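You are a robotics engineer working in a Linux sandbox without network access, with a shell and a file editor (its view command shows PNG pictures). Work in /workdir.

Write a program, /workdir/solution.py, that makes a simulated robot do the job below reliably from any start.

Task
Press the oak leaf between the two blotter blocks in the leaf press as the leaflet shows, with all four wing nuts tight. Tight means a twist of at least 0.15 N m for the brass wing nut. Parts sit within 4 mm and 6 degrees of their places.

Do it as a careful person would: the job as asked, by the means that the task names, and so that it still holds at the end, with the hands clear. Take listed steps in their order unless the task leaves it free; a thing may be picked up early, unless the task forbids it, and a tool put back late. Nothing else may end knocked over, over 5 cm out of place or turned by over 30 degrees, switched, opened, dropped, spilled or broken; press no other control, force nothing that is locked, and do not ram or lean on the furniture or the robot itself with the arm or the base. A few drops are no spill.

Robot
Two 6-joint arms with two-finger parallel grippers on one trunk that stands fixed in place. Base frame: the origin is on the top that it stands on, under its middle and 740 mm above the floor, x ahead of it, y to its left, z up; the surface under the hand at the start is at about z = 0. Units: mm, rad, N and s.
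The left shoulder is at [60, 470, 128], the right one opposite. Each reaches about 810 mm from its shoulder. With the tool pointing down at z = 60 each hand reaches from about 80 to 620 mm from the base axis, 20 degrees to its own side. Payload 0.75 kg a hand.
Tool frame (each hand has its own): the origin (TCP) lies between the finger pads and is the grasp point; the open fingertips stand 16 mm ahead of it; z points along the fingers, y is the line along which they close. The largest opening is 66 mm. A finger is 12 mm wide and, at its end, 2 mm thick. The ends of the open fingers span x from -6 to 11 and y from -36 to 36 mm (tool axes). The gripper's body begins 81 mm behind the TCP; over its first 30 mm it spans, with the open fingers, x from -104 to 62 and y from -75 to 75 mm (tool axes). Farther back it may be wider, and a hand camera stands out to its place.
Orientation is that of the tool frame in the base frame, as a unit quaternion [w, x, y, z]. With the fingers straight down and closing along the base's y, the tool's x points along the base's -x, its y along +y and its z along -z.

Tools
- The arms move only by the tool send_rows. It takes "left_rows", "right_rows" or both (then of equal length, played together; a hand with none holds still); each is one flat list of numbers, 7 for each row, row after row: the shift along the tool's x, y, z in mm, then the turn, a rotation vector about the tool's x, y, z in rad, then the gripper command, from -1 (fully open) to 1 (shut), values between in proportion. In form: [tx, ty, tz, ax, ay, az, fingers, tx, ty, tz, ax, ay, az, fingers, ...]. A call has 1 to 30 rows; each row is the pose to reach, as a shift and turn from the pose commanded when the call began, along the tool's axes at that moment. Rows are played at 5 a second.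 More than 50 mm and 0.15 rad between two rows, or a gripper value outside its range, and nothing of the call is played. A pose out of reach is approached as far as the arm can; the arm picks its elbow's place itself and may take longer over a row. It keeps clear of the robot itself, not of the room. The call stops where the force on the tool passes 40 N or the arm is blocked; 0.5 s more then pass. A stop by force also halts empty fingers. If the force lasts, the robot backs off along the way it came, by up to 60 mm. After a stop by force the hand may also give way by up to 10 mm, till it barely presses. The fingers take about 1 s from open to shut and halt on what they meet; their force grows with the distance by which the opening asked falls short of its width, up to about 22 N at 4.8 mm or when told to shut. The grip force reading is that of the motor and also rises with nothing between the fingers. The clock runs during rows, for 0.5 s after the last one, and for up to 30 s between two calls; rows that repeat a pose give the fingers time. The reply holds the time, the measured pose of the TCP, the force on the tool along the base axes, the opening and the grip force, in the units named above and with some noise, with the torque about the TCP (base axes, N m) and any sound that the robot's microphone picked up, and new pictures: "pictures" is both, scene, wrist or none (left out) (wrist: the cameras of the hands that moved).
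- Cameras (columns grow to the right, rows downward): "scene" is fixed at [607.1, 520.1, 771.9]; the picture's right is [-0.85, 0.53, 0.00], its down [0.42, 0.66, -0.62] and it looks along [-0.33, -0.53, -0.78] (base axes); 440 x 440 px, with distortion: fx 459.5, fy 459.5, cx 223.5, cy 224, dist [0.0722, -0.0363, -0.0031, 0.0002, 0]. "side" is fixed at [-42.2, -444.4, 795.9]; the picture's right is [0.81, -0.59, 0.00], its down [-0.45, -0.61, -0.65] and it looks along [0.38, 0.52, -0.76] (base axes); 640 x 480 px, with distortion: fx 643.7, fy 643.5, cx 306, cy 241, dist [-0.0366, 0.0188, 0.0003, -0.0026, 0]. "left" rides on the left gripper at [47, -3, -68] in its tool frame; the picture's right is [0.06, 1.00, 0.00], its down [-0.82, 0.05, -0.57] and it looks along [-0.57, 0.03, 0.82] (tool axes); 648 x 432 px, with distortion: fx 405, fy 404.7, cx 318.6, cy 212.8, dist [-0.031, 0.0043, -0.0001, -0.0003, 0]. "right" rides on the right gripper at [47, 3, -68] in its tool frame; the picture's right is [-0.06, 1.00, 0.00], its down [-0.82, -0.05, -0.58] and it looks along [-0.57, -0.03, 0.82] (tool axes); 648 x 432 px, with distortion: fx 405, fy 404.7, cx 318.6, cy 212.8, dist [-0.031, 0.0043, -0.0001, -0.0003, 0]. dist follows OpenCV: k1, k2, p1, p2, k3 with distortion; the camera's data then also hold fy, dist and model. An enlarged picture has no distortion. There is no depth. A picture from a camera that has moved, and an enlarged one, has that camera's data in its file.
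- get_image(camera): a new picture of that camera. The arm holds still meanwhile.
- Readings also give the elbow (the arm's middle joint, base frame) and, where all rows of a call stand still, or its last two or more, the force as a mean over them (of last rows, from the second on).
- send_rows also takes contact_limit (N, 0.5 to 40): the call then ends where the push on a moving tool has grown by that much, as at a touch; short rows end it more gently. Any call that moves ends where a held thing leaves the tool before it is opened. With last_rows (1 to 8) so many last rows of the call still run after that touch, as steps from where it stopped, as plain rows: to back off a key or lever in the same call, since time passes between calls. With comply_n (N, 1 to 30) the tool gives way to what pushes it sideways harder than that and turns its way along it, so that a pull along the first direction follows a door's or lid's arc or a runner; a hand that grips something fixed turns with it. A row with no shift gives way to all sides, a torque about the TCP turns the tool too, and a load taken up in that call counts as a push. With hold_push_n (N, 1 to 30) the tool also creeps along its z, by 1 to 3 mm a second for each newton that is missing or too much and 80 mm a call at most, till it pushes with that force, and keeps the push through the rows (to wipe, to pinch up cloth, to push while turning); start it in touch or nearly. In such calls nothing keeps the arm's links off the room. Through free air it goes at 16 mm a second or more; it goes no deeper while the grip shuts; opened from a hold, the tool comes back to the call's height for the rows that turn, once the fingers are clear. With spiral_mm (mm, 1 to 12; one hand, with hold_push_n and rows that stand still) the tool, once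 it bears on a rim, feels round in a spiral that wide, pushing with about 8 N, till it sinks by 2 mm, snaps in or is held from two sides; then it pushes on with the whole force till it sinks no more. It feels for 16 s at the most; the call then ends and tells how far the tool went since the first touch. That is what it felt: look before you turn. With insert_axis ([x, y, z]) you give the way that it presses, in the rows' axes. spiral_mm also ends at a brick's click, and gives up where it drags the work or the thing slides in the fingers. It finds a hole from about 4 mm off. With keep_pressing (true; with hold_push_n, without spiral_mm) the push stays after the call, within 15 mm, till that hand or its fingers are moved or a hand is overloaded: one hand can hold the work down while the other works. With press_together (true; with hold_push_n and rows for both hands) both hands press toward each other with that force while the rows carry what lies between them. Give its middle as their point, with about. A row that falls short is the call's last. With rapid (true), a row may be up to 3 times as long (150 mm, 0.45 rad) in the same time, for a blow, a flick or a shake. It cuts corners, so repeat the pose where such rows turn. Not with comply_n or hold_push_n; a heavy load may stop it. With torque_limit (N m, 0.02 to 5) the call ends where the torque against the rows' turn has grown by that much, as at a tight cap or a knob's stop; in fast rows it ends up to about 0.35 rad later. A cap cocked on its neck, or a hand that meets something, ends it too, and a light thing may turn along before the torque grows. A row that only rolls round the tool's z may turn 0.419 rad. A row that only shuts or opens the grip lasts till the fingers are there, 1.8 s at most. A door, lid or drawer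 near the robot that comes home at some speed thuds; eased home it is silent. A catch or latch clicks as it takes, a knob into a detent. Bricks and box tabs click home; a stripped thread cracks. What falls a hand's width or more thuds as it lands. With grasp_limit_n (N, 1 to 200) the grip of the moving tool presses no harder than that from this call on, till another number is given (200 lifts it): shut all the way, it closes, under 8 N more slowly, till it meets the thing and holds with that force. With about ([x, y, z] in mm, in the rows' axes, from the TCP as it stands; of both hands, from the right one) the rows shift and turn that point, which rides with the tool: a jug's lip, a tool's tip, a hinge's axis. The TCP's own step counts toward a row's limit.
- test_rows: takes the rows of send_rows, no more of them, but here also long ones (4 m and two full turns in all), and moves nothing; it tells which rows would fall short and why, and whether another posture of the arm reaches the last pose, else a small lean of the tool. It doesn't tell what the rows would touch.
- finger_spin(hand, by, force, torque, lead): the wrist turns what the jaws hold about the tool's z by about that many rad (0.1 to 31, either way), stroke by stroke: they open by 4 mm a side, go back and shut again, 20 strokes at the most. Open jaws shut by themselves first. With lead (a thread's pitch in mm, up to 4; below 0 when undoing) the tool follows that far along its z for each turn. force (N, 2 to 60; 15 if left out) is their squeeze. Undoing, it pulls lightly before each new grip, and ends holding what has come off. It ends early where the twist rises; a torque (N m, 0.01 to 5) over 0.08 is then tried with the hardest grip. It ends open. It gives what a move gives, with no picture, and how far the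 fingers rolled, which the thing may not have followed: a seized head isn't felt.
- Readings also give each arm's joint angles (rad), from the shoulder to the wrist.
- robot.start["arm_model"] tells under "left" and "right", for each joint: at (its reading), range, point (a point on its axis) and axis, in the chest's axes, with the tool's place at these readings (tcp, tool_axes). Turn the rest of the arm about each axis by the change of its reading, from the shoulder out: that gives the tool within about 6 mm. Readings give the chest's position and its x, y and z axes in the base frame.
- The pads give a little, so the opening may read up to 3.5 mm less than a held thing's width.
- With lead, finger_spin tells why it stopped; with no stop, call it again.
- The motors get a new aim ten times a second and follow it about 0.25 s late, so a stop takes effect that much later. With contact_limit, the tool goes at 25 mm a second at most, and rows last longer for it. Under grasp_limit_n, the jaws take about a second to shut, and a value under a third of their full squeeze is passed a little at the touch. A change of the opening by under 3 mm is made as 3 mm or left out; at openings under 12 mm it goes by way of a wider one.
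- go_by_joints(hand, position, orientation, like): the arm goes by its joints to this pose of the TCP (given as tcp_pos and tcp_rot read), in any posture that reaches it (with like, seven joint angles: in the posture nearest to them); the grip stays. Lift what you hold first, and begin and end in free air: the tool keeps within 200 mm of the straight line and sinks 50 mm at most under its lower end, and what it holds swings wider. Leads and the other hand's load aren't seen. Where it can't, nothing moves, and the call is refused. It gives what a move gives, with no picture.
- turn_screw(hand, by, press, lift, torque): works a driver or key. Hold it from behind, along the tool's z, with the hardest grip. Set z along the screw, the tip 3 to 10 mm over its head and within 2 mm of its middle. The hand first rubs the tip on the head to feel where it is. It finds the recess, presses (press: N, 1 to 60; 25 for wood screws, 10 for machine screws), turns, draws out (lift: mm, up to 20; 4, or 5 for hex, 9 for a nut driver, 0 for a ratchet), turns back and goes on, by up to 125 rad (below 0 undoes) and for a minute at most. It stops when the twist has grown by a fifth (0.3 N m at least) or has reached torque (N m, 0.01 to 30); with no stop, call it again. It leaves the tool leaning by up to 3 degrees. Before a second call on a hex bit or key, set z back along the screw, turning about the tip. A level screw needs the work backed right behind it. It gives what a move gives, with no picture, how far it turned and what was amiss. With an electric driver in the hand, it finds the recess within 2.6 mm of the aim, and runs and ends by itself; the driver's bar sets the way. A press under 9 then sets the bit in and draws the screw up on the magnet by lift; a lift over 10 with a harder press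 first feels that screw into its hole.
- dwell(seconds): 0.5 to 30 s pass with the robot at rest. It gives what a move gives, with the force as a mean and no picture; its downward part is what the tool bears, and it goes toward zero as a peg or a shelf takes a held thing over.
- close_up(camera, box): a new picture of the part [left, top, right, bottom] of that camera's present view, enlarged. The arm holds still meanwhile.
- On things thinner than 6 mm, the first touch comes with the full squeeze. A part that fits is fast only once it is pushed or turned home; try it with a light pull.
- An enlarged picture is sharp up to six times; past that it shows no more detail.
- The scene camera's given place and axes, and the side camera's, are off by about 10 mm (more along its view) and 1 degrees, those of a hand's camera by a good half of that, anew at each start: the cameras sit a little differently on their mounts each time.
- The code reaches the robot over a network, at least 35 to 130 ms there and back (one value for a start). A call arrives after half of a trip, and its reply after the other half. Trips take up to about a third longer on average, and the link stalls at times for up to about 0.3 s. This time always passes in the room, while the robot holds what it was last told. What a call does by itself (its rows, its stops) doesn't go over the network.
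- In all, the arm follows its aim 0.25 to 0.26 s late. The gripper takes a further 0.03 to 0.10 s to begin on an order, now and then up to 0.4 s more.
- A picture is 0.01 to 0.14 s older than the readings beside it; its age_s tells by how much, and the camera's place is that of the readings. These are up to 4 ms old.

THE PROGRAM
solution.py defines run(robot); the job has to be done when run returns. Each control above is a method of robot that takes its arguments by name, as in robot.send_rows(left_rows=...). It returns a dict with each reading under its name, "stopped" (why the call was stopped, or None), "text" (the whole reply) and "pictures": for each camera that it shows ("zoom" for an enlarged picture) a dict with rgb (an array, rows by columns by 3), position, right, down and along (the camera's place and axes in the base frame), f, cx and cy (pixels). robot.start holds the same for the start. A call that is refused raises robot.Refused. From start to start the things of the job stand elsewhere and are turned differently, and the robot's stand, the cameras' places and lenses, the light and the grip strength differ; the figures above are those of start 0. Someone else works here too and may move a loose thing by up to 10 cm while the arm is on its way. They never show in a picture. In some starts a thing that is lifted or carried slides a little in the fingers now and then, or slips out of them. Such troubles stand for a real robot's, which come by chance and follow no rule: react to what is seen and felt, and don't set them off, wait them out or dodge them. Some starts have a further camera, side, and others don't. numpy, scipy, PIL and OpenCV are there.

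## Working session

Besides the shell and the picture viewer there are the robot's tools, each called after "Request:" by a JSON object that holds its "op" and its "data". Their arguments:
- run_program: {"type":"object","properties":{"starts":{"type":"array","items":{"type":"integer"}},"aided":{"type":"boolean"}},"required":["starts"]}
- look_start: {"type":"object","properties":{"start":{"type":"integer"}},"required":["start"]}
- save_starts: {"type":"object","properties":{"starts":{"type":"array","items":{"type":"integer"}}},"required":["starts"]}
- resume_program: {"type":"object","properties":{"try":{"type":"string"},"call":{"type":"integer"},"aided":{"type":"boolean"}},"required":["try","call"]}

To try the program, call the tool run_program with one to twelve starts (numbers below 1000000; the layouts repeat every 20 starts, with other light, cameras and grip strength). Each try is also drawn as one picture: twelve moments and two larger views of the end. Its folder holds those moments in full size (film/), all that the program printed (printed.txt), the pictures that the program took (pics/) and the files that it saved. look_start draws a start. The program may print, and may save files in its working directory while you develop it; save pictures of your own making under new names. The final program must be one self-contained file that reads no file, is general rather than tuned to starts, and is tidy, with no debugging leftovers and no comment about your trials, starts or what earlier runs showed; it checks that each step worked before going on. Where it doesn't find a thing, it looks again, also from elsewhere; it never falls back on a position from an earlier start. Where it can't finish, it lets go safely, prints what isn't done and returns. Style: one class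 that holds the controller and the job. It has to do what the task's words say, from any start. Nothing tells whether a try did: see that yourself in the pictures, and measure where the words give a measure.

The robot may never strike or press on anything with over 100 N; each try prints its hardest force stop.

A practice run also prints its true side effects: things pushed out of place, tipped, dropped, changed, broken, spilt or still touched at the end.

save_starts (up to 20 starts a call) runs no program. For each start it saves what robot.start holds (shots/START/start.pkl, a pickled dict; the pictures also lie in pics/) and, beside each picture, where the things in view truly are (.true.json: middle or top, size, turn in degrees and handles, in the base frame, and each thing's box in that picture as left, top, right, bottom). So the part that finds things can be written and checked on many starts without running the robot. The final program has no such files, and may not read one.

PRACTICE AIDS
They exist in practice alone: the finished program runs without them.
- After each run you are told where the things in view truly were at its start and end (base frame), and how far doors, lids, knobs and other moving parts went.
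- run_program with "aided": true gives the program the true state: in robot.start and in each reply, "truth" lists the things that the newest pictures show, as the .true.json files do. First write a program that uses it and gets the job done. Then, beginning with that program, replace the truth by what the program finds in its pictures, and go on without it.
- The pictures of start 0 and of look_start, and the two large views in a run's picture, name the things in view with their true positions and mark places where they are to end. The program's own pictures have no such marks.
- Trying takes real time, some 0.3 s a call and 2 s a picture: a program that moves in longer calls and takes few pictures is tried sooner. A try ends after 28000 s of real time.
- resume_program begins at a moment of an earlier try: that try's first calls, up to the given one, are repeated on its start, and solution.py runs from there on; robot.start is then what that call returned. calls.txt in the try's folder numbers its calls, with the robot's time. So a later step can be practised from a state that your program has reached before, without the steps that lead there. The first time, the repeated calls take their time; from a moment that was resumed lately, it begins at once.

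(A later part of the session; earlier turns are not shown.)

```bash
cd /workdir && cat p2_vision.py p3_models.py
```

```text
# --------------------------------------------------------------------------------- vision
# A model maps the camera's place, in the part's frame, to groups of edge samples. A sample is a
# point and its tangent. A group also says what its edges look like: a "step" towards the inside,
# "any" step or a dark "line", in which mix of brightness, redness and yellowness, and how strong.

WIDE = (24, 16, 10, 6, 4, 3, 3)  # how many pixels far edges are sought in each round of a fit


def make_view(picture):
    """A picture without distortion, as brightness, redness and yellowness."""
    K = np.array([[picture["f"], 0, picture["cx"]],
                  [0, picture.get("fy", picture["f"]), picture["cy"]], [0, 0, 1]])
    rgb = picture["rgb"]
    if "dist" in picture:
        maps = cv2.initUndistortRectifyMap(K, np.array(picture["dist"], float), None, K,
                                           rgb.shape[1::-1], cv2.CV_32FC1)
        rgb = cv2.remap(rgb, *maps, cv2.INTER_CUBIC, borderMode=cv2.BORDER_REPLICATE)
    axes = np.transpose([picture["right"], picture["down"], picture["along"]])
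    log = np.log(cv2.GaussianBlur(rgb.astype(np.float32), (0, 0), .7) + 10)
    return SimpleNamespace(
        K=K, T=pose(picture["position"], Rotation.from_matrix(axes).as_matrix()), rgb=rgb,
        tones=np.dstack([log.mean(2), log[..., 0] - log[..., 1], log[..., 1] - log[..., 2]]),
        free=np.ones(rgb.shape[:2], np.uint8))


def project(view, points):
    seen = apply(inv(view.T), points)
    return seen[..., :2] / np.maximum(seen[..., 2:], 1) * np.diag(view.K)[:2] + view.K[:2, 2]


def on_plane(view, pixel, z):
    """Where the ray of this pixel comes down to the height z."""
    ray = view.T[:3, :3] @ inv(view.K) @ [*pixel, 1]
    return view.T[:3, 3] + ray * (z - view.T[2, 3]) / ray[2]


def sample(image, pixels):
    return cv2.remap(image, pixels.astype(np.float32), None, cv2.INTER_LINEAR,
                     borderMode=cv2.BORDER_REPLICATE)


def visible(view, pixels):
    return cv2.remap(view.free, pixels.astype(np.float32), None, cv2.INTER_NEAREST) > 0


def hide(view, *bodies):
    """The view without what the convex hulls of these sets of points cover."""
    view = copy(view)
    view.free = view.free.copy()
    for points in bodies:
        hull = cv2.convexHull(project(view, points).clip(-5000, 5000).round().astype(np.int32))
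        cv2.fillConvexPoly(view.free, hull, 0)
        cv2.polylines(view.free, [hull], True, 0, 7)
    return view


def along(corners, step, closed=True):
    """Edge samples along a polygon."""
    corners = np.asarray(corners, float)
    corners = np.vstack([corners, corners[:1]]) if closed else corners
    sides = np.diff(corners, axis=0)
    lengths = norm(sides, axis=1) + 1e-9
    ends = np.cumsum(lengths)
    count = max(1, round(ends[-1] / step))
    s = (np.arange(count) + .5) * ends[-1] / count
    k = np.searchsorted(ends, s)
    tangents = sides[k] / lengths[k, None]
    return np.hstack([corners[k + 1] - (ends[k] - s)[:, None] * tangents, tangents])


def rectangle(a, b, z=0.):
    return np.array([[a, b, z], [-a, b, z], [-a, -b, z], [a, -b, z]], float)


def circle(radius, z, centre=(0, 0), count=20):
    angles = np.arange(count) * 2 * np.pi / count
    return np.c_[centre[0] + radius * np.cos(angles), centre[1] + radius * np.sin(angles),
                 np.full(count, z)]


def silhouette(solids, eye, step):
    """Edge samples around a union of convex solids, each given by its corners."""
    ahead = np.vstack(solids).mean(0) - eye
    ahead /= norm(ahead)
    right = np.cross(ahead, np.eye(3)[np.argmin(abs(ahead))])
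    axes = np.array([right, np.cross(ahead, right), ahead * norm(right)]).T

    def flatten(points):
        seen = (points - eye) @ axes
        return 1000 * seen[:, :2] / seen[:, 2:]

    rims = [solid[cv2.convexHull(flatten(solid).astype(np.float32), clockwise=True,
                                 returnPoints=False)[:, 0]] for solid in solids]
    edges = []
    for rim in rims:
        samples = along(rim, step)
        for other in rims:
            if other is not rim:
                corners = flatten(other)
                sides = np.roll(corners, -1, 0) - corners
                d = flatten(samples[:, :3])[:, None] - corners
                outside = (sides[:, 0] * d[..., 1] - sides[:, 1] * d[..., 0]) / norm(sides, axis=1)
                samples = samples[outside.max(1) > 1]
        edges.append(samples)
    return np.vstack(edges)


def find_edges(view, T, model, reach):
    """Rows of a model point, the pixel where its edge shows, the edge's normal and a weight."""
    found = []
    steps = np.arange(-reach - 3, reach + 4.)
    for samples, kind, mix, strength in model(apply(inv(T), view.T[:3, 3])):
        if not len(samples):
            continue
        pixels = project(view, apply(T, samples[:, :3]))
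        tangents = project(view, apply(T, samples[:, :3] + .1 * samples[:, 3:])) - pixels
        tangents /= norm(tangents, axis=1, keepdims=True) + 1e-12
        normals = tangents[:, ::-1] * [1, -1]
        grid = pixels[:, None] + steps[:, None] * normals[:, None]
        tones = sum(sample(view.tones, grid + k * tangents[:, None]) for k in (-1, 0, 1)) / 3
        bias, tones = .75 * (tones[:, 4:-2, 0] - tones[:, 2:-4, 0]) * (kind != "line"), tones * mix
        if kind == "line":
            score = ((tones[:, 6:] + tones[:, :-6]) / 2 - tones[:, 3:-3]).sum(2)
        else:
            rise = tones[:, 4:-2] - tones[:, 2:-4]
            score = rise.sum(2) if kind == "step" else norm(rise, axis=2)
        free = visible(view, grid)
        free = free[:, 1:-5] & free[:, 5:-1]
        peak = (score[:, 1:-1] >= score[:, 2:]) & (score[:, 1:-1] >= score[:, :-2]) & free[:, 1:-1]
        rating = np.where(peak, score[:, 1:-1], 0) * np.exp(-.5 * (steps[4:-4] / reach)**2)
        i, j = np.arange(len(samples)), 1 + rating.argmax(1)
        before, height, after = score[i, j - 1], score[i, j], score[i, j + 1]
        bend = np.minimum(before - 2 * height + after, -1e-9)
        offset = steps[3 + j] + bias[i, j] + np.clip((before - after) / 2 / bend, -.5, .5)
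        weight = np.clip(height / strength - .3, 0, 1) * peak[i, j - 1]
        rows = np.c_[samples[:, :3], pixels + offset[:, None] * normals, normals, weight]
        found.append(rows[free[:, reach]])
    return np.vstack(found)


def fit(views, model, guess, spread, reaches=(16, 10, 6, 4, 3, 3), begin=None):
    """Fit a model's edges to the views. `spread` is how unsure the guess is, along its axes."""
    T, prior = guess if begin is None else begin, 1 / np.square(spread)
    for reach in reaches:
        edges = [find_edges(view, T, model, reach) for view in views]

        def misses(T):
            return np.concatenate([((project(view, apply(T, rows[:, :3])) - rows[:, 3:5])
                                    * rows[:, 5:7]).sum(1) for view, rows in zip(views, edges)])

        strength = np.concatenate([rows[:, 7] for rows in edges])
        miss, step, away = misses(T), np.zeros(6), untwist(inv(guess) @ T)
        J = np.transpose([(misses(T @ twist(d)) - miss) / d.sum()
                          for d in np.diag([1e-2] * 3 + [1e-4] * 3)])
        for scale in np.maximum(reach / np.array([1.5, 3, 5, 5]), .6):
            weight = strength / (1 + ((miss + J @ step) / scale)**2)**2 / scale**2
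            information = (J.T * weight) @ J
            step = -np.linalg.solve(information + np.diag(prior), J.T @ (weight * miss) + prior * away)
        T = T @ twist(step)
    support = strength[abs(misses(T)) < 1.3].sum()
    return SimpleNamespace(T=T, support=support, share=support / max(len(miss), 1),
                           information=information)


def best(fits):
    return max(fits, key=lambda found: found.support, default=None)


def from_above(view, z, xs, ys):
    """The view's tones on a level grid at the height z, and where they are usable."""
    X, Y = np.meshgrid(xs, ys)
    points = np.dstack([X, Y, np.full_like(X, z)])
    pixels = project(view, points)
    free = cv2.erode(visible(view, pixels).astype(np.uint8), np.ones((5, 5))) > 0
    free &= norm(points[..., :2] - view.T[:2, 3], axis=2) < 2.2 * (view.T[2, 3] - z)
    pixel_size = norm(points.mean((0, 1)) - view.T[:3, 3]) / view.K[0, 0]
    tones = cv2.GaussianBlur(view.tones, (0, 0), max(.4 * (xs[1] - xs[0]) / pixel_size, .3))
    return cv2.GaussianBlur(sample(tones, pixels), (0, 0), .7), free


def edge_maps(tones, free, kind, mix, strength, slack):
    """How well an edge shows within `slack` cells of every cell, for 24 directions."""
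    dy, dx = np.gradient(tones * np.float32(mix), axis=(0, 1))
    maps = []
    for angle in np.arange(24, dtype=np.float32) * np.float32(np.pi / 12):
        c, s = np.cos(angle), np.sin(angle)
        rise, cross = c * dx + s * dy, c * dy - s * dx
        if kind == "line":
            gy, gx = np.gradient(rise.sum(2))
            score = 6 * (c * gx + s * gy) - 4 * abs(c * gy - s * gx)
        elif kind == "step":
            score = 2 * (rise.sum(2) - abs(cross.sum(2)))
        else:
            score = 2 * (norm(rise, axis=2) - norm(cross, axis=2))
        score = cv2.dilate(np.clip(score / strength, 0, 1) * free, np.ones((2 * slack + 1,) * 2))
        maps.append(cv2.GaussianBlur(np.where(free, score, .3).astype(np.float32), (0, 0), slack))
    return np.array(maps)


def vote(maps, samples, cell, margin):
    """How well level edge samples show when they are shifted to each cell within the margin."""
    places = (samples[:, :2] / cell).round().astype(int).clip(-margin, margin) + margin
    bins = (np.arctan2(samples[:, 3], -samples[:, 4]) * 12 / np.pi).round().astype(int) % 24
    rows, columns = np.array(maps.shape[1:]) - 2 * margin
    return sum(maps[k, j:j + rows, i:i + columns] for (i, j), k in zip(places, bins))


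def candidates(view, model, point, count, period=np.pi, reach=330):
    """The level poses within reach of a point, at its height, at which a flat model shows best."""
    steps, margin = np.arange(-reach, reach, 1.5), 45
    tones, free = from_above(view, point[2], point[0] + steps, point[1] + steps)
    if not free.any():
        return []
    xs, ys = point[0] + steps[free.any(0)], point[1] + steps[free.any(1)]
    crop, yaws, votes = np.ix_(free.any(1), free.any(0)), np.arange(0, period, np.pi / 36), 0
    for samples, *look in model(np.array([0, 0, 1e4])):
        samples = samples[abs(samples[:, 2]) < 10].reshape(-1, 3)
        if len(samples):
            maps = np.pad(edge_maps(tones[crop], free[crop], *look, 2)[:, ::2, ::2],
                          [(0, 0), (margin, margin), (margin, margin)], constant_values=.3)
            votes += np.array([vote(maps, apply(turn(z=yaw), samples).reshape(-1, 6), 3, margin)
                               for yaw in yaws])
    poses = []
    for _ in range(count):
        k, j, i = np.unravel_index(votes.argmax(), votes.shape)
        poses.append(level(xs[2 * i], ys[2 * j], point[2], yaws[k]))
        votes[abs(wrap(yaws - yaws[k], period)) < .3, max(j - 6, 0):j + 7, max(i - 6, 0):i + 7] = 0
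    return poses


def slanted_candidates(view, model, point, period):
    """Likely poses of a flat model that may lean on something near a point."""
    poses, seen = [], copy(view)
    for slope, heading in [(0, 0), *product((.35, .7), np.arange(8) * np.pi / 4)]:
        plane = shift(*point) @ turn(slope * np.cos(heading), slope * np.sin(heading))
        seen.T = inv(plane) @ view.T
        poses += [plane @ T for T in candidates(seen, model, np.zeros(3), 2, period, 140)]
    return poses


def spots(view, z):
    """The places at the height z where something small and coloured shows, the clearest first."""
    xs, ys = np.arange(40, 580, 1.5), np.arange(-480, 500, 1.5)
    tones, free = from_above(view, z, xs, ys)
    dy, dx = np.gradient(tones * np.float32([.3, .5, 1]), axis=(0, 1))
    weight = free / ((dx**2 + dy**2).sum(2) + .05**2)
    xx, yy, xy = (cv2.GaussianBlur((a * b).sum(2) * weight, (0, 0), 6)
                  for a, b in ((dx, dx), (dy, dy), (dx, dy)))
    score = xx + yy - np.hypot(xx - yy, 2 * xy)
    j, i = np.nonzero((score == cv2.dilate(score, np.ones((21, 21)))) & (score > .08))
    return [np.array([xs[i[k]], ys[j[k]], z]) for k in np.argsort(-score[j, i])]


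def solid_candidates(view, model, point, poses, reach, count):
    """Those of the poses, moved sideways by up to `reach`, at which a small model shows best."""
    cell, margin = .6, 60
    steps = cell * np.arange(-round(reach / cell) - margin, round(reach / cell) + margin + 1)
    eye = view.T[:3, 3]
    tones, free = from_above(view, point[2], point[0] + steps, point[1] + steps)
    maps, rated = edge_maps(tones, free, *model(eye)[0][1:], 1), []
    for T in poses:
        samples = model(apply(inv(T), eye))[0][0]
        rays = apply(T, [samples[:, :3], samples[:, :3] + samples[:, 3:]]) - eye
        here, ahead = eye - point + rays * (point[2] - eye[2]) / rays[..., 2:]
        votes = vote(maps, np.c_[here, ahead - here], cell, margin) / len(samples)
        j, i = np.unravel_index(votes.argmax(), votes.shape)
        rated.append((votes.max(), shift(steps[margin + i], steps[margin + j]) @ T))
    return sorted(rated, key=lambda pair: -pair[0])[:count]


def whitener(found, floor):
    """The matrix that scales the error of a fitted pose to standard deviations."""
    covariance = 9 * inv(found.information + 1e-4 * np.eye(6)) + np.diag(np.square(floor))
    return inv(np.linalg.cholesky(covariance))

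# ---------------------------------------------------------------------------------- parts
# A flat part's frame lies in the middle of its top face, x along its length. A nut's frame lies
# in the middle of its boss's top face, x along its wings and z the way they point.

BOARD_TOP, BASE_TOP = 9., 30.
STUDS = rectangle(89, 39)
STUD_HEIGHT, STUD_RADIUS, HOLE_RADIUS = 41.5, 3., 3.75
PLATE_THICKNESS, BLOTTER_THICKNESS, BASE_THICKNESS = 14., 9., 21.
BOSS_RADIUS, BOSS_HEIGHT, BORE_RADIUS, WING_HALF = 7.5, 10., 3.4, 1.8
PITCH = 1.
FIRST_TURN = 5.2  # as far as the wrist can roll in one go
RUN_DOWN = 2 * np.pi * 5.6 / PITCH  # the turn that leaves a nut half a millimetre short of tight
BACKLASH = .35  # how far the fingers roll before they meet the wings
TWIST = .33  # N m to tighten to, since the nuts take load off each other and friction adds to the reading
WING_TIP = 5.5  # the height of the flats at the wings' ends
WING = np.array([(6.9, -7), (12.2, -4.4), (17.5, 1.8), (17.9, 3.7), (17.9, 7.4), (17, 9.7),
                 (14.7, 10.8), (11, 10.8), (9.6, 9.6), (5.7, 0)])
KNOB_HEIGHT = 23.
KNOB = np.array([(15.6 * np.cos(a), KNOB_HEIGHT + 10.3 * np.sin(a)) for a in np.linspace(-1.2, 1.2, 7)])
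LEAF = np.array([(-55.7, 1), (-46, 6.8), (-40, 9.6), (-34, 11), (-30, 10.3), (-28, 9), (-20, 15.5),
                 (-12.5, 19.8), (-7, 21), (-2, 19.5), (1, 16.5), (2, 14.3), (10, 21.8), (15, 25),
                 (19.5, 26.1), (24, 24.5), (28, 20), (29.8, 15.2), (35, 21), (41.5, 23.2), (47, 21),
                 (52, 15.5), (55.4, 9.5), (58, 11), (62, 9.7), (66, 5), (67.5, 0)]) * 1.01 - [5.65, 0]
LOBES = [(13.9, -1, 52), (-12.6, -1, 43), (36.3, -1, 47)]


def slab_edges(half_length, half_width, thickness, eye):
    """A slab's top edges that face away from the eye, those that face it, and its visible feet."""
    far, near = [np.zeros((0, 6))], [np.zeros((0, 6))]
    corners = rectangle(half_length, half_width)
    for a, b in zip(corners, np.roll(corners, -1, 0)):
        (far if np.cross(b - a, eye - a)[2] > 0 else near).append(along([a, b], 4, False)[1:-1])
    near = np.vstack(near)
    return np.vstack(far), near, near - [0, 0, thickness, 0, 0, 0]


def stud_edges(eye, lowest):
    sides = []
    for stud in STUDS:
        aside = np.cross([0, 0, 1], eye - stud)
        aside *= STUD_RADIUS / norm(aside)
        low, high = stud + [0, 0, lowest], stud + [0, 0, STUD_HEIGHT - 2]
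        sides += [along([low + aside, high + aside], 3, False),
                  along([high - aside, low - aside], 3, False)]
    return np.vstack(sides)


def base_model(eye):
    far, _, _ = slab_edges(105, 55, BASE_THICKNESS, eye)
    return [(along(rectangle(76.2, 30.3), 4), "line", (1, 0, 0), .06),
            (far, "step", (0, 1, 0), .03), (stud_edges(eye, 6), "any", (.1, 1, 1), .07)]


def blotter_model(eye):
    far, near, feet = slab_edges(74, 28, BLOTTER_THICKNESS, eye)
    return [(far, "step", (1, -.5, -.5), .15), (near, "step", (1, 0, 0), .08),
            (feet, "step", (.3, -1, -1), .15)]


def leaf_model(eye):
    outline = np.vstack([LEAF * [1, -1], LEAF[-2::-1]])
    edges = along(np.c_[outline, np.full(len(outline), -.5)], 2)
    return [(edges[::2], "step", (0, 1, .3), .08), (edges[1::2], "any", (.5, 1, 1), .07)]


def plate_model(eye):
    far, near, _ = slab_edges(105, 55, PLATE_THICKNESS, eye)
    holes = np.vstack([along(circle(HOLE_RADIUS, 0, stud), 1.6) for stud in STUDS])
    return [(far, "any", (.5, 1, 1), .05), (near, "step", (1, 0, 0), .15),
            (holes, "step", (-1, 0, 0), .25), (knob_edges(eye), "any", (.5, 1, 1), .15)]


def knob_edges(eye):
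    return silhouette([np.vstack([circle(*ring) for ring in KNOB])], eye, 3)


def stud_model(eye):
    """A stud above the top plate, in the frame of its tip."""
    stud = np.vstack([circle(STUD_RADIUS, -.4), circle(STUD_RADIUS, -7)])
    return [(silhouette([stud], eye, .8), "step", (.2, -1, -1), .08)]


def nut_solids():
    boss = np.vstack([circle(BOSS_RADIUS, 0), circle(BOSS_RADIUS, -BOSS_HEIGHT)])
    wing = np.vstack([np.insert(WING, 1, y, axis=1) for y in (WING_HALF, -WING_HALF)])
    return [boss, wing, wing * [-1, 1, 1]]


NUT = nut_solids()
NUT_POINTS = np.vstack(NUT)


def nut_model(eye):
    edges, rise = [silhouette(NUT, eye, 1.2)], eye[2] / norm(eye)
    if rise > .6 or rise < -.4:
        edges.append(along(circle(BORE_RADIUS, 0 if rise > 0 else -BOSS_HEIGHT), 1.2))
    return [(np.vstack(edges), "any", (.6, 1, 1), .15)]


def nut_poses(x, y, floor):
    """The ways in which a nut can stand or lie around this point."""
    poses = [level(x, y, floor + BOSS_HEIGHT, yaw) for yaw in np.arange(18) * np.pi / 18]
    for pitch, height in ((90, 7.3), (110, 6.8)):
        poses += [level(x, y, floor + height, yaw) @ turn(x=np.radians(pitch))
                  for yaw in np.arange(30) * np.pi / 15]
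    return poses


def finger_model(gap):
    """The outline of the fingers' ends, in the tool frame, as the hand's own camera sees it."""
    corners = np.array([[16.8, 16.5, -19], [9.6, 1.65, 16], [9.6, 0, 16], [-.4, 0, 16],
                        [-13.1, 3.5, -19]]) + [0, gap / 2, 0]
    samples = np.vstack([along(corners, 1.2, False), along(corners[::-1] * [1, -1, 1], 1.2, False)])
    return lambda eye: [(samples, "step", (-1, 0, 0), .15)]


def box_points(half_length, half_width, thickness):
    rim = along(rectangle(half_length, half_width), 20)[:, :3]
    rim = np.vstack([rim, rectangle(half_length, half_width)])
    return np.vstack([rim, rim - [0, 0, thickness]])


def make_part(name, model, points, handles, squeeze, weight=0., **more):
    """`points` span its body. A handle is a place to grip it: x, z and the width there."""
    return SimpleNamespace(name=name, model=model, points=points, thickness=-points[:, 2].min(),
                           handles=handles, squeeze=squeeze, weight=weight,
                           T=None, home=None, tried=[], misses=0, **more)


def tries(part, point):
    """How often the fingers came to this point of a part in vain."""
    return sum(norm(point - other) < 12 for other in part.tried)


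def make_blotter(name):
    return make_part(name, blotter_model, box_points(74, 28, BLOTTER_THICKNESS),
                     [(x, -2, 56) for x in (0, -22, 22, -44, 44)], 10, rest=30, period=np.pi, depth=4.5)


def make_leaf():
    return make_part("leaf", leaf_model, box_points(62, 26, 2), LOBES, 10,
                     rest=23, period=2 * np.pi, depth=5.5)


def make_plate():
    return make_part("top plate", plate_model, box_points(105, 55, PLATE_THICKNESS),
                     [(0, KNOB_HEIGHT, 31)], 200, 1.4, rest=33, period=np.pi, depth=8)


def make_nut(T):
    nut = make_part("wing nut", nut_model, NUT_POINTS, [], 15)
    nut.T = T
    return nut


def make_grip(T, width, push=0, side=0, rough=False):
    """The tool's pose in a part's frame, the part's width there, how far to press the fingers on
    the ground, from which side a grip on the faces comes, and whether the part may turn in it."""
    return SimpleNamespace(T=T, width=width, opening=min(max(width + 11, 24), OPEN),
                           push=push, side=side, rough=rough)


def grasp(point, yaw, lean, depth, aside=3.):
    """The tool's pose with a point `depth` behind the fingers' ends and `aside` towards the camera."""
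    return level(*point, yaw) @ DOWN @ turn(y=lean) @ shift(-aside, 0, depth - 16)


def tip_grips(T, pitches=range(-120, 91, 10)):
    """The grips on the wing tips of a nut at T, turned about the wings, each with how bad it is."""
    hold = (4.5, 3) if tilt_of(T) > .8 else (6.5, 1)
    return [(make_grip(grasp((0, 0, WING_TIP), yaw, np.radians(pitch), *hold), 2 * WING[:, 0].max()),
             (pitch / (45 if pitch < 0 else 30))**2 + 8 * (not -100 <= pitch <= 70))
            for yaw in (np.pi / 2, -np.pi / 2) for pitch in pitches]


def rough_grips(T):
    """The grips from above on whatever they meet of a nut at T, each with how bad it is."""
    grips = []
    for yaw, lean in product(np.arange(24) * np.pi / 12, np.radians([0, 15, -15, 30, -30])):
        points = apply(turn(z=-yaw) @ T, NUT_POINTS)
        ends = [np.average(points, 0, np.exp(side * (points[:, 1] - points[0, 1]) / 2)) for side in (1, -1)]
        middle = np.mean(ends, 0)
        tool = grasp(apply(turn(z=yaw), middle), yaw, lean, (middle[2] - points[:, 2].min() - 1) / np.cos(lean), 4)
        grips.append((make_grip(inv(T) @ tool, np.ptp(points[:, 1]), rough=True),
                      16 + .7 * norm((ends[0] - ends[1]) * [1, 0, .5])))
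    return grips
```

```bash
cd /workdir && grep -n "twists\|tighten\|Trying\|== " runs/063_start77/log.txt | tail -70; cat dev/tz.py
```

```text
83:== add_nut [] call 198 t 374 real 406 cpu 53
101:== run_down [3] call 230 t 426 real 462 cpu 56
129:== add_nut [] call 324 t 565 real 590 cpu 60
147:== run_down [1] call 356 t 614 real 641 cpu 63
172:== add_nut [] call 443 t 745 real 760 cpu 67
190:== run_down [2] call 471 t 790 real 813 cpu 70
217:== add_nut [] call 568 t 930 real 949 cpu 73
227:== add_nut [] call 597 t 968 real 990 cpu 77
257:== run_down [0] call 659 t 1050 real 1086 cpu 82
287:== tighten [] call 781 t 1213 real 1230 cpu 86
291:  twists 24 [-0.01, 0.04, 0.08, 0.05, 0.06, 0.1, 0.01, 0.05, 0.06, 0.03, 0.04, 0.03] 20.8
294:  tighten 0 35.18 -> 36.62 False
295:== tighten [] call 830 t 1259 real 1284 cpu 86
298:  twists 24 [-0.02, 0.03, 0.08, 0.04, 0.1, 0.02, 0.05, 0.0, 0.07, 0.1, -0.01, -0.01] 20.5
301:  tighten 2 35.18 -> 36.60 False
302:== tighten [] call 875 t 1309 real 1341 cpu 87
306:  twists 25 [0.03, 0.06, 0.02, 0.02, 0.03, 0.03, 0.05, 0.03, 0.04, 0.05, 0.05, 0.04] 20.5
309:  tighten 1 35.17 -> 36.64 False
310:== tighten [] call 915 t 1349 real 1391 cpu 88
313:  twists 24 [0.02, 0.07, 0.02, 0.03, 0.03, 0.07, 0.06, 0.03, 0.07, 0.04, 0.02, 0.05] 20.5
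316:  tighten 3 35.19 -> 36.60 False
317:== tighten [] call 955 t 1390 real 1434 cpu 89
320:  twists 24 [0.02, 0.05, 0.03, 0.01, 0.03, 0.05, 0.04, 0.01, 0.06, 0.01, 0.03, 0.05] 20.5
323:  tighten 0 36.62 -> 38.17 False
324:== tighten [] call 992 t 1429 real 1478 cpu 90
327:  twists 33 [0.19, 0.25, 0.22, 0.22, 0.26, 0.27, 0.28, 0.25, 0.29, 0.35, 0.28, 0.33] 20.5
330:  tighten 2 36.61 -> 37.98 False
331:== tighten [] call 1047 t 1489 real 1547 cpu 92
334:  twists 24 [0.11, 0.07, 0.04, 0.04, 0.02, 0.06, 0.03, 0.04, 0.03, 0.0, 0.04, 0.06] 20.0
337:  tighten 1 36.62 -> 38.05 False
338:== tighten [] call 1087 t 1529 real 1591 cpu 93
342:  twists 27 [0.02, 0.01, 0.1, 0.07, 0.09, 0.11, 0.2, 0.22, 0.24, 0.28, 0.25, 0.29] 20.8
345:  tighten 3 36.59 -> 37.94 False
346:== tighten [] call 1138 t 1580 real 1648 cpu 94
350:  twists 23 [-0.03, 0.02, 0.0, -0.02, 0.0, 0.07, 0.06, 0.02, 0.06, 0.0, 0.02, 0.04] 20.5
353:  tighten 0 38.17 -> 41.30 False
354:== tighten [] call 1186 t 1630 real 1695 cpu 95
357:  twists 9 [0, 0.0, 0.04, 0.01, 0.05, 0.03, 0.11, 0.38, 0.35] 20.5
360:  tighten 2 37.99 -> 38.04 True
361:== tighten [] call 1211 t 1663 real 1719 cpu 96
364:Trying again: the hand was stopped at a wing nut
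366:== tighten [] call 1250 t 1706 real 1759 cpu 97
369:  twists 11 [0, 0.01, 0.03, 0.01, 0.03, 0.06, 0.04, 0.28, 0.3, 0.35, 0.4] 20.8
372:  tighten 3 37.94 -> 38.01 True
373:== tighten [] call 1274 t 1736 real 1785 cpu 98
376:  twists 16 [0.05, 0.05, 0.15, 0.07, 0.14, 0.2, 0.26, 0.25, 0.24, 0.24, 0.32, 0.35] 21.3
379:  tighten 0 41.32 -> 41.70 True
380:== tighten [] call 1306 t 1772 real 1820 cpu 99
384:  twists 8 [0, 0.03, -0.01, -0.03, 0.03, 0.04, 0.27, 0.42] 21.3
387:  tighten 2 38.05 -> 38.06 True
388:== tighten [] call 1339 t 1811 real 1848 cpu 100
391:  twists 26 [0.0, 0.02, -0.01, 0.05, 0.05, 0.05, 0.05, 0.04, 0.02, 0.0, 0.03, 0.06] 18.9
394:Trying again: a wing nut is not where it was
396:== tighten [] call 1386 t 1865 real 1915 cpu 102
399:  twists 9 [0, 0.03, 0.02, -0.03, 0.02, 0.05, -0.01, 0.43, 0.41] 20.8
402:  tighten 3 38.00 -> 38.06 True
403:== tighten [] call 1408 t 1893 real 1937 cpu 103
407:Trying again: the hand was stopped at a wing nut
409:== tighten [] call 1456 t 1950 real 1990 cpu 104
412:  twists 9 [0, 0.01, -0.01, -0.03, 0.05, 0.07, 0.11, 0.49, 0.49] 20.8
415:  tighten 2 38.05 -> 38.07 True
416:== tighten [] call 1482 t 1981 real 2017 cpu 105
420:  twists 15 [0.03, 0.01, 0.03, 0.04, 0.23, 0.15, 0.28, 0.33, 0.31, 0.3, 0.35, 0.34] 21.1
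423:  tighten 1 41.74 -> 41.98 True
424:== tighten [] call 1527 t 2032 real 2062 cpu 106
427:  twists 9 [0, 0.01, 0.02, 0.0, 0.0, 0.04, 0.02, 0.48, 0.48] 20.8
430:  tighten 3 38.05 -> 38.10 True
431:== tighten [] call 1549 t 2056 real 2082 cpu 107
435:  twists 8 [0, -0.02, 0.05, 0.0, 0.01, 0.01, 0.34, 0.35] 20.2
438:  tighten 0 42.11 -> 42.30 True
import sys,re
run,a,b,arm=sys.argv[1],int(sys.argv[2]),int(sys.argv[3]),sys.argv[4]
o=[]
for t in open('/workdir/runs/%s/texts.txt'%run).read().split('## ')[1:]:
    n=int(t.split()[0])
    g=lambda k:(re.search(arm+'_'+k+': (.*)',t) or [0,''])[1]
    if a<=n<=b and g('tcp_pos'): o.append('%d %s t%s g%s f%s%s'%(n,g('tcp_pos').replace(',',''),g('wrist_torque').split()[-1][:-1],g('finger_gap'),g('finger_force'),' STOP'*('stopped' in t)))
print(' | '.join(o))
```

```bash
cd /workdir && grep -h "twists" runs/057_start*/log.txt runs/063_start*/log.txt | tail -150 | cut -c1-140
```

```text
  twists 27 [0.08, 0.05, 0.05, 0.05, 0.06, 0.09, 0.1, 0.08, 0.07, 0.09, 0.08, 0.11] 20.6
  twists 24 [0.03, 0.04, 0.04, 0.04, 0.05, 0.05, 0.0, 0.03, 0.02, 0.04, -0.01, 0.08] 20.6
  twists 25 [0.02, 0.02, 0.09, 0.06, 0.06, 0.04, 0.09, 0.08, 0.02, 0.06, 0.06, 0.07] 20.4
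  twists 31 [0.16, 0.16, 0.19, 0.17, 0.2, 0.23, 0.24, 0.24, 0.25, 0.21, 0.27, 0.28] 21.0
  twists 27 [0.09, 0.11, 0.03, 0.08, 0.09, 0.08, 0.12, 0.09, 0.12, 0.15, 0.18, 0.17] 20.4
  twists 25 [0.06, 0.01, 0.04, 0.01, 0.06, 0.06, 0.09, 0.11, 0.15, 0.18, 0.14, 0.14] 21.0
  twists 18 [0.15, 0.22, 0.23, 0.25, 0.2, 0.31, 0.33, 0.25, 0.29, 0.3, 0.33, 0.35] 21.6
  twists 12 [0, 0.03, -0.05, 0.0, 0.0, 0.05, 0.24, 0.32, 0.16, 0.32, 0.33, 0.36] 21.0
  twists 26 [0.27, 0.26, 0.29, 0.26, 0.3, 0.31, 0.33, 0.32, 0.32, 0.31, 0.34, 0.36] 21.0
  twists 10 [0, -0.01, 0.01, 0.02, 0.04, 0.06, 0.22, 0.25, 0.36, 0.31] 21.8
  twists 16 [0.0, 0.09, 0.08, 0.23, 0.27, 0.26, 0.29, 0.32, 0.32, 0.27, 0.36, 0.33] 21.0
  twists 12 [0, 0.04, 0.03, 0.03, 0.04, 0.04, 0.04, 0.28, 0.3, 0.31, 0.34, 0.38] 21.0
  twists 25 [0.07, 0.08, 0.09, 0.05, 0.05, 0.05, 0.03, 0.02, 0.06, 0.06, 0.05, 0.06] 20.1
  twists 23 [-0.01, 0.04, -0.02, 0.0, 0.04, 0.02, 0.02, 0.06, 0.01, 0.03, 0.03, 0.05] 20.5
  twists 24 [0.04, 0.07, 0.03, 0.07, 0.04, 0.05, 0.02, 0.03, 0.08, 0.01, 0.06, 0.05] 20.1
  twists 25 [0.07, -0.04, 0.04, 0.09, 0.08, 0.05, 0.07, 0.08, 0.05, 0.04, 0.11, 0.09] 20.5
  twists 25 [0.08, 0.1, 0.05, 0.1, 0.05, 0.03, 0.06, 0.05, 0.07, 0.06, 0.08, 0.09] 20.5
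  twists 32 [0.19, 0.13, 0.24, 0.28, 0.29, 0.28, 0.27, 0.28, 0.27, 0.26, 0.34, 0.36] 21.4
  twists 25 [0.05, 0.05, 0.02, 0.04, -0.02, 0.08, 0.09, 0.06, 0.07, 0.1, 0.08, 0.14] 20.5
  twists 26 [0.03, 0.01, 0.01, 0.0, -0.03, 0.13, 0.12, 0.15, 0.18, 0.24, 0.24, 0.23] 20.5
  twists 16 [0.02, 0.06, 0.14, 0.19, 0.29, 0.3, 0.32, 0.26, 0.3, 0.29, 0.36, 0.33] 21.8
  twists 11 [0, 0.03, 0.06, 0.04, 0.05, 0.0, 0.11, 0.29, 0.3, 0.32, 0.37] 21.8
  twists 14 [-0.01, 0.0, 0.02, 0.03, 0.24, 0.23, 0.21, 0.31, 0.28, 0.29, 0.34, 0.32] 21.4
  twists 11 [0, 0.0, 0.04, 0.02, -0.01, 0.05, 0.3, 0.19, 0.25, 0.38, 0.29] 21.8
  twists 26 [0.07, 0.06, 0.06, 0.06, 0.09, 0.06, 0.07, 0.05, 0.09, 0.07, 0.03, 0.05] 20.6
  twists 23 [0.03, 0.04, 0.02, 0.04, 0.01, 0.01, 0.02, 0.02, -0.03, 0.08, 0.05, 0.01] 20.6
  twists 24 [0.0, 0.07, -0.02, 0.03, 0.02, 0.08, 0.09, 0.05, 0.03, 0.02, 0.02, 0.09] 20.6
  twists 24 [0.0, 0.02, 0.05, 0.06, 0.04, 0.03, 0.06, 0.06, 0.03, 0.05, 0.04, 0.06] 20.6
  twists 24 [0.03, 0.04, 0.03, 0.03, 0.03, 0.05, 0.07, -0.02, 0.08, 0.07, 0.04, 0.06] 20.6
  twists 35 [0.19, 0.21, 0.22, 0.26, 0.22, 0.23, 0.27, 0.27, 0.26, 0.3, 0.32, 0.3] 21.2
  twists 25 [0.01, 0.03, 0.05, 0.01, 0.05, 0.05, 0.07, 0.04, 0.09, 0.07, 0.1, 0.17] 20.6
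  twists 25 [0.02, 0.05, 0.06, 0.03, 0.07, 0.08, 0.11, 0.1, 0.21, 0.18, 0.19, 0.25] 20.7
  twists 15 [0.03, -0.01, 0.06, 0.11, 0.29, 0.32, 0.31, 0.28, 0.29, 0.28, 0.35, 0.33] 20.7
  twists 10 [0, -0.01, -0.04, 0.02, -0.04, 0.05, 0.14, 0.31, 0.32, 0.35] 20.7
  twists 21 [0.26, 0.27, 0.29, 0.29, 0.32, 0.3, 0.31, 0.29, 0.28, 0.31, 0.33, 0.35] 21.1
  twists 15 [0.05, 0.0, -0.01, 0.21, 0.28, 0.32, 0.28, 0.3, 0.32, 0.31, 0.31, 0.38] 21.8
  twists 16 [0.06, 0.07, 0.14, 0.28, 0.3, 0.3, 0.26, 0.27, 0.3, 0.3, 0.35, 0.33] 21.4
  twists 11 [0, 0.07, 0.07, 0.06, 0.0, 0.09, 0.1, 0.3, 0.3, 0.34, 0.33] 21.2
  twists 25 [0.04, 0.07, 0.03, 0.11, 0.03, 0.07, 0.07, 0.09, 0.09, 0.08, 0.04, 0.05] 20.4
  twists 23 [-0.02, 0.03, 0.01, -0.01, 0.07, 0.01, -0.02, 0.03, 0.02, 0.06, 0.0, 0.04] 20.6
  twists 24 [0.04, 0.02, 0.03, 0.03, 0.09, 0.04, 0.03, 0.07, 0.04, 0.03, 0.03, 0.04] 20.4
  twists 25 [0.05, 0.05, 0.05, 0.07, 0.06, 0.05, 0.02, 0.08, 0.04, 0.07, 0.06, 0.02] 20.6
  twists 24 [0.06, 0.07, 0.05, 0.05, 0.06, 0.04, 0.06, 0.05, 0.08, 0.04, -0.01, 0.06] 20.4
  twists 29 [0.09, 0.19, 0.08, 0.19, 0.15, 0.14, 0.18, 0.18, 0.25, 0.23, 0.31, 0.33] 21.1
  twists 25 [0.07, 0.08, 0.03, -0.01, 0.06, 0.1, 0.05, 0.08, 0.05, 0.07, 0.04, 0.04] 20.4
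  twists 25 [0.09, 0.02, 0.1, 0.06, 0.01, 0.04, 0.06, 0.07, 0.09, 0.11, 0.06, 0.12] 20.6
  twists 14 [0.03, -0.02, 0.05, 0.05, 0.01, 0.29, 0.25, 0.26, 0.25, 0.32, 0.31, 0.36] 20.6
  twists 10 [0, -0.05, -0.05, -0.01, -0.03, 0.01, 0.21, 0.26, 0.39, 0.35] 20.6
  twists 22 [0.24, 0.24, 0.23, 0.19, 0.25, 0.28, 0.25, 0.28, 0.37, 0.27, 0.33, 0.33] 21.1
  twists 16 [0.05, 0.05, 0.05, 0.25, 0.23, 0.25, 0.25, 0.26, 0.33, 0.31, 0.33, 0.33] 21.1
  twists 18 [0.13, 0.2, 0.25, 0.28, 0.27, 0.3, 0.27, 0.3, 0.28, 0.3, 0.34, 0.35] 20.6
  twists 9 [0, 0.05, -0.02, 0.0, -0.01, -0.04, 0.06, 0.32, 0.38] 20.6
  twists 9 [0, 0.02, -0.01, -0.04, 0.0, 0.04, 0.03, 0.4, 0.38] 20.6
  twists 13 [0.0, 0.04, -0.02, 0.03, 0.05, 0.04, 0.27, 0.31, 0.32, 0.3, 0.33, 0.39] 21.1
  twists 27 [0.13, 0.02, 0.11, 0.07, 0.12, 0.0, 0.11, 0.1, -0.01, 0.09, 0.1, 0.0] 20.6
  twists 24 [0.03, 0.04, 0.03, 0.05, 0.06, 0.01, 0.03, 0.02, 0.08, 0.03, 0.03, 0.07] 20.6
  twists 25 [0.06, 0.03, 0.07, 0.01, 0.05, 0.1, 0.05, 0.02, 0.03, 0.05, 0.05, 0.07] 20.6
  twists 24 [0.01, 0.04, -0.01, 0.02, 0.01, -0.01, 0.1, 0.04, 0.05, 0.02, 0.05, 0.08] 20.6
  twists 24 [0.01, 0.09, 0.11, 0.0, 0.01, 0.11, 0.06, 0.0, 0.11, 0.07, 0.04, 0.08] 20.6
  twists 26 [0.05, 0.08, 0.03, 0.09, 0.14, 0.11, 0.14, 0.14, 0.02, 0.02, -0.01, 0.02] 20.0
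  twists 26 [0.03, 0.08, 0.07, 0.06, 0.09, 0.06, 0.09, 0.08, 0.13, 0.13, 0.11, 0.15] 20.6
  twists 26 [0.08, 0.05, 0.06, 0.01, 0.04, 0.06, 0.03, 0.07, 0.12, 0.11, 0.19, 0.21] 20.6
  twists 19 [0.19, 0.21, 0.24, 0.29, 0.29, 0.28, 0.3, 0.29, 0.32, 0.29, 0.34, 0.32] 20.9
  twists 9 [0, 0.0, 0.03, 0.01, 0.05, 0.01, 0.13, 0.33, 0.33] 21.5
  twists 12 [0, 0.04, 0.05, -0.01, -0.04, 0.03, -0.01, 0.03, 0.01, 0.03, 0.39, 0.37] 20.6
  twists 11 [0, 0.04, 0.02, 0.04, 0.01, 0.03, 0.04, 0.02, 0.23, 0.33, 0.33] 21.2
  twists 9 [0, -0.03, 0.06, -0.03, 0.0, 0.06, 0.2, 0.34, 0.35] 20.6
  twists 13 [0.02, 0.0, 0.03, 0.01, 0.03, 0.07, 0.29, 0.29, 0.27, 0.32, 0.33, 0.33] 20.6
  twists 24 [0.05, 0.01, 0.12, 0.06, 0.06, 0.05, 0.02, 0.06, 0.06, 0.04, 0.05, 0.02] 20.5
  twists 24 [0.04, 0.02, 0.07, 0.06, 0.02, 0.03, 0.09, 0.07, 0.07, 0.05, 0.03, 0.03] 20.5
  twists 24 [0.09, 0.05, 0.06, 0.06, 0.03, 0.01, 0.03, 0.05, 0.02, 0.03, 0.02, 0.0] 20.5
  twists 23 [0.05, 0.03, 0.0, 0.04, 0.03, -0.01, 0.04, 0.01, 0.02, 0.01, -0.02, -0.01] 20.5
  twists 24 [0.05, 0.01, 0.04, 0.06, 0.05, 0.05, 0.01, 0.01, 0.05, 0.05, 0.03, 0.03] 20.3
  twists 27 [0.05, 0.13, 0.06, 0.16, 0.15, 0.15, 0.18, 0.16, 0.2, 0.17, 0.18, 0.22] 20.8
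  twists 23 [0.04, 0.07, 0.01, 0.03, 0.01, 0.03, 0.03, 0.01, 0.02, 0.0, 0.02, 0.03] 20.4
  twists 24 [0.12, -0.06, 0.03, 0.03, -0.02, 0.06, 0.03, 0.1, 0.09, 0.12, 0.15, 0.18] 20.5
  twists 19 [0.19, 0.17, 0.21, 0.25, 0.3, 0.28, 0.28, 0.3, 0.34, 0.3, 0.36, 0.31] 21.8
  twists 14 [0.05, 0.09, 0.05, 0.02, 0.24, 0.25, 0.3, 0.25, 0.32, 0.27, 0.34, 0.35] 21.1
  twists 22 [0.18, 0.24, 0.23, 0.27, 0.31, 0.27, 0.3, 0.3, 0.3, 0.34, 0.29, 0.4] 20.9
  twists 12 [0, -0.01, -0.02, -0.01, 0.07, 0.03, 0.29, 0.18, 0.31, 0.3, 0.33, 0.36] 21.6
  twists 11 [0, -0.03, 0.02, -0.02, 0.01, 0.04, 0.29, 0.31, 0.28, 0.37, 0.37] 21.6
  twists 18 [0.23, 0.24, 0.25, 0.29, 0.28, 0.32, 0.26, 0.31, 0.3, 0.3, 0.34, 0.38] 21.7
  twists 9 [0, 0.01, -0.01, -0.01, -0.02, 0.06, 0.3, 0.36, 0.41] 21.1
  twists 11 [0, 0.08, -0.06, -0.01, -0.01, 0.08, 0.31, 0.32, 0.32, 0.32, 0.37] 21.1
  twists 9 [0, 0.01, 0.04, 0.02, -0.02, 0.04, 0.22, 0.37, 0.4] 21.7
  twists 24 [-0.01, 0.04, 0.08, 0.05, 0.06, 0.1, 0.01, 0.05, 0.06, 0.03, 0.04, 0.03] 20.8
  twists 24 [-0.02, 0.03, 0.08, 0.04, 0.1, 0.02, 0.05, 0.0, 0.07, 0.1, -0.01, -0.01] 20.5
  twists 25 [0.03, 0.06, 0.02, 0.02, 0.03, 0.03, 0.05, 0.03, 0.04, 0.05, 0.05, 0.04] 20.5
  twists 24 [0.02, 0.07, 0.02, 0.03, 0.03, 0.07, 0.06, 0.03, 0.07, 0.04, 0.02, 0.05] 20.5
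  twists 24 [0.02, 0.05, 0.03, 0.01, 0.03, 0.05, 0.04, 0.01, 0.06, 0.01, 0.03, 0.05] 20.5
  twists 33 [0.19, 0.25, 0.22, 0.22, 0.26, 0.27, 0.28, 0.25, 0.29, 0.35, 0.28, 0.33] 20.5
  twists 24 [0.11, 0.07, 0.04, 0.04, 0.02, 0.06, 0.03, 0.04, 0.03, 0.0, 0.04, 0.06] 20.0
  twists 27 [0.02, 0.01, 0.1, 0.07, 0.09, 0.11, 0.2, 0.22, 0.24, 0.28, 0.25, 0.29] 20.8
  twists 23 [-0.03, 0.02, 0.0, -0.02, 0.0, 0.07, 0.06, 0.02, 0.06, 0.0, 0.02, 0.04] 20.5
  twists 9 [0, 0.0, 0.04, 0.01, 0.05, 0.03, 0.11, 0.38, 0.35] 20.5
  twists 11 [0, 0.01, 0.03, 0.01, 0.03, 0.06, 0.04, 0.28, 0.3, 0.35, 0.4] 20.8
  twists 16 [0.05, 0.05, 0.15, 0.07, 0.14, 0.2, 0.26, 0.25, 0.24, 0.24, 0.32, 0.35] 21.3
  twists 8 [0, 0.03, -0.01, -0.03, 0.03, 0.04, 0.27, 0.42] 21.3
  twists 26 [0.0, 0.02, -0.01, 0.05, 0.05, 0.05, 0.05, 0.04, 0.02, 0.0, 0.03, 0.06] 18.9
  twists 9 [0, 0.03, 0.02, -0.03, 0.02, 0.05, -0.01, 0.43, 0.41] 20.8
  twists 9 [0, 0.01, -0.01, -0.03, 0.05, 0.07, 0.11, 0.49, 0.49] 20.8
  twists 15 [0.03, 0.01, 0.03, 0.04, 0.23, 0.15, 0.28, 0.33, 0.31, 0.3, 0.35, 0.34] 21.1
  twists 9 [0, 0.01, 0.02, 0.0, 0.0, 0.04, 0.02, 0.48, 0.48] 20.8
  twists 8 [0, -0.02, 0.05, 0.0, 0.01, 0.01, 0.34, 0.35] 20.2
  twists 24 [0.04, 0.03, 0.02, 0.03, 0.02, 0.03, 0.02, 0.06, 0.05, 0.04, 0.08, 0.05] 20.3
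  twists 24 [0.05, 0.03, 0.05, 0.04, 0.04, 0.02, 0.04, 0.03, 0.03, 0.04, 0.08, 0.05] 20.7
  twists 24 [0.06, 0.01, 0.04, 0.02, 0.04, 0.07, 0.03, 0.0, 0.08, 0.03, 0.02, 0.1] 20.7
  twists 24 [0.03, 0.03, 0.05, 0.04, 0.05, 0.02, 0.05, 0.05, 0.03, 0.06, 0.02, 0.07] 20.7
  twists 24 [0.06, 0.0, 0.06, 0.02, 0.04, 0.07, 0.07, 0.05, 0.06, 0.05, 0.07, 0.07] 20.7
  twists 29 [0.13, 0.14, 0.15, 0.1, 0.13, 0.2, 0.14, 0.16, 0.2, 0.18, 0.21, 0.25] 19.5
  twists 27 [0.02, 0.07, 0.09, 0.11, 0.08, 0.14, 0.18, 0.19, 0.17, 0.22, 0.21, 0.25] 20.7
  twists 25 [0.04, 0.03, 0.03, 0.05, 0.03, 0.07, 0.03, 0.09, 0.12, 0.11, 0.14, 0.16] 20.3
  twists 11 [0, 0.01, 0.06, -0.01, 0.08, 0.03, 0.21, 0.05, 0.16, 0.34, 0.38] 21.8
  twists 18 [0.02, 0.22, 0.23, 0.24, 0.22, 0.2, 0.26, 0.23, 0.33, 0.31, 0.34, 0.38] 21.8
  twists 12 [0, 0.02, 0.03, 0.02, 0.0, -0.01, 0.06, 0.23, 0.31, 0.31, 0.32, 0.37] 20.3
  twists 20 [0.2, 0.21, 0.2, 0.23, 0.25, 0.27, 0.31, 0.32, 0.28, 0.3, 0.34, 0.33] 20.7
  twists 9 [0, 0.0, 0.02, 0.01, -0.01, 0.01, 0.24, 0.37, 0.38] 21.4
  twists 14 [-0.01, 0.01, 0.0, 0.0, 0.29, 0.3, 0.27, 0.28, 0.33, 0.28, 0.37, 0.35] 21.8
  twists 9 [0, 0.02, -0.01, 0.0, 0.01, 0.01, 0.07, 0.36, 0.4] 21.1
  twists 24 [0.07, 0.02, 0.01, 0.1, -0.03, -0.03, 0.0, 0.11, 0.02, 0.06, 0.04, 0.05] 20.4
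  twists 24 [-0.01, 0.1, 0.0, 0.07, 0.04, 0.0, 0.06, -0.04, 0.07, 0.02, 0.08, 0.09] 20.6
  twists 24 [0.02, -0.01, 0.06, 0.03, 0.0, 0.04, 0.02, 0.04, 0.03, 0.06, 0.01, 0.04] 20.7
  twists 24 [0.04, 0.04, 0.06, 0.05, 0.02, 0.09, 0.04, 0.06, 0.04, 0.04, 0.02, 0.03] 20.4
  twists 24 [0.0, -0.01, 0.05, 0.01, 0.08, 0.03, 0.07, 0.08, 0.08, 0.08, 0.12, 0.13] 20.9
  twists 35 [0.24, 0.22, 0.24, 0.15, 0.28, 0.17, 0.17, 0.25, 0.25, 0.21, 0.31, 0.27] 21.1
  twists 27 [-0.03, 0.1, 0.07, 0.1, 0.12, 0.17, 0.2, 0.17, 0.2, 0.2, 0.21, 0.23] 20.6
  twists 25 [0.03, 0.04, 0.09, 0.05, 0.02, 0.04, 0.08, 0.06, 0.14, 0.15, 0.2, 0.22] 20.7
  twists 9 [0, 0.0, 0.01, 0.02, 0.0, 0.01, 0.29, 0.34, 0.38] 21.7
  twists 18 [0.15, 0.18, 0.25, 0.16, 0.21, 0.25, 0.25, 0.27, 0.29, 0.33, 0.3, 0.39] 21.6
  twists 11 [0, 0.07, 0.08, 0.09, 0.06, 0.03, 0.13, 0.03, 0.16, 0.33, 0.34] 20.9
  twists 21 [0.2, 0.22, 0.22, 0.24, 0.27, 0.26, 0.26, 0.3, 0.29, 0.34, 0.31, 0.37] 21.8
  twists 9 [0, 0.01, -0.02, 0.01, 0.04, -0.03, 0.26, 0.37, 0.45] 21.6
  twists 16 [0.05, 0.1, 0.01, 0.04, 0.31, 0.29, 0.31, 0.28, 0.32, 0.32, 0.32, 0.35] 21.4
  twists 9 [0, 0.05, 0.0, -0.04, 0.05, 0.04, 0.18, 0.24, 0.51] 21.1
  twists 15 [0.02, 0.02, 0.02, 0.29, 0.27, 0.29, 0.33, 0.32, 0.3, 0.27, 0.36, 0.33] 22.0
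  twists 9 [0, 0.01, 0.02, 0.01, -0.01, 0.03, 0.19, 0.42, 0.52] 20.4
  twists 24 [0.07, 0.08, 0.05, 0.04, 0.06, 0.07, 0.05, 0.06, 0.07, 0.03, 0.03, 0.08] 20.4
  twists 24 [0.08, 0.06, 0.02, 0.06, 0.06, 0.06, 0.06, 0.02, 0.05, 0.07, 0.02, 0.04] 20.7
  twists 24 [-0.01, 0.08, 0.05, 0.03, 0.02, 0.05, 0.07, 0.08, 0.04, 0.01, 0.04, 0.07] 20.4
  twists 23 [0.01, 0.03, -0.03, 0.02, -0.01, 0.01, 0.04, 0.05, 0.03, -0.01, 0.05, 0.03] 20.7
  twists 24 [0.02, 0.04, 0.04, 0.02, 0.03, 0.01, -0.01, 0.03, 0.04, 0.04, 0.04, 0.06] 20.4
  twists 28 [0.12, 0.11, 0.13, 0.12, 0.13, 0.15, 0.14, 0.19, 0.24, 0.2, 0.21, 0.23] 20.7
  twists 24 [0.06, 0.04, 0.02, 0.03, 0.08, 0.06, 0.07, 0.02, 0.03, 0.07, 0.06, 0.16] 20.4
  twists 25 [0.02, 0.02, 0.04, 0.01, 0.05, 0.05, 0.09, 0.12, 0.13, 0.15, 0.18, 0.18] 20.7
  twists 14 [-0.01, -0.01, 0.0, 0.04, 0.14, 0.16, 0.22, 0.23, 0.3, 0.31, 0.32, 0.35] 20.4
  twists 18 [0.02, 0.26, 0.23, 0.24, 0.27, 0.3, 0.3, 0.31, 0.31, 0.31, 0.34, 0.33] 20.7
  twists 18 [0.09, 0.14, 0.15, 0.19, 0.23, 0.24, 0.28, 0.27, 0.27, 0.3, 0.32, 0.34] 20.7
  twists 12 [0, 0.09, 0.04, 0.02, 0.0, 0.01, 0.01, 0.34, 0.28, 0.28, 0.29, 0.41] 20.7
  twists 9 [0, 0.02, 0.0, 0.02, 0.02, -0.01, 0.13, 0.37, 0.34] 20.4
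  twists 11 [0, 0.04, 0.04, 0.0, 0.02, 0.02, 0.04, 0.28, 0.3, 0.34, 0.32] 20.7
```

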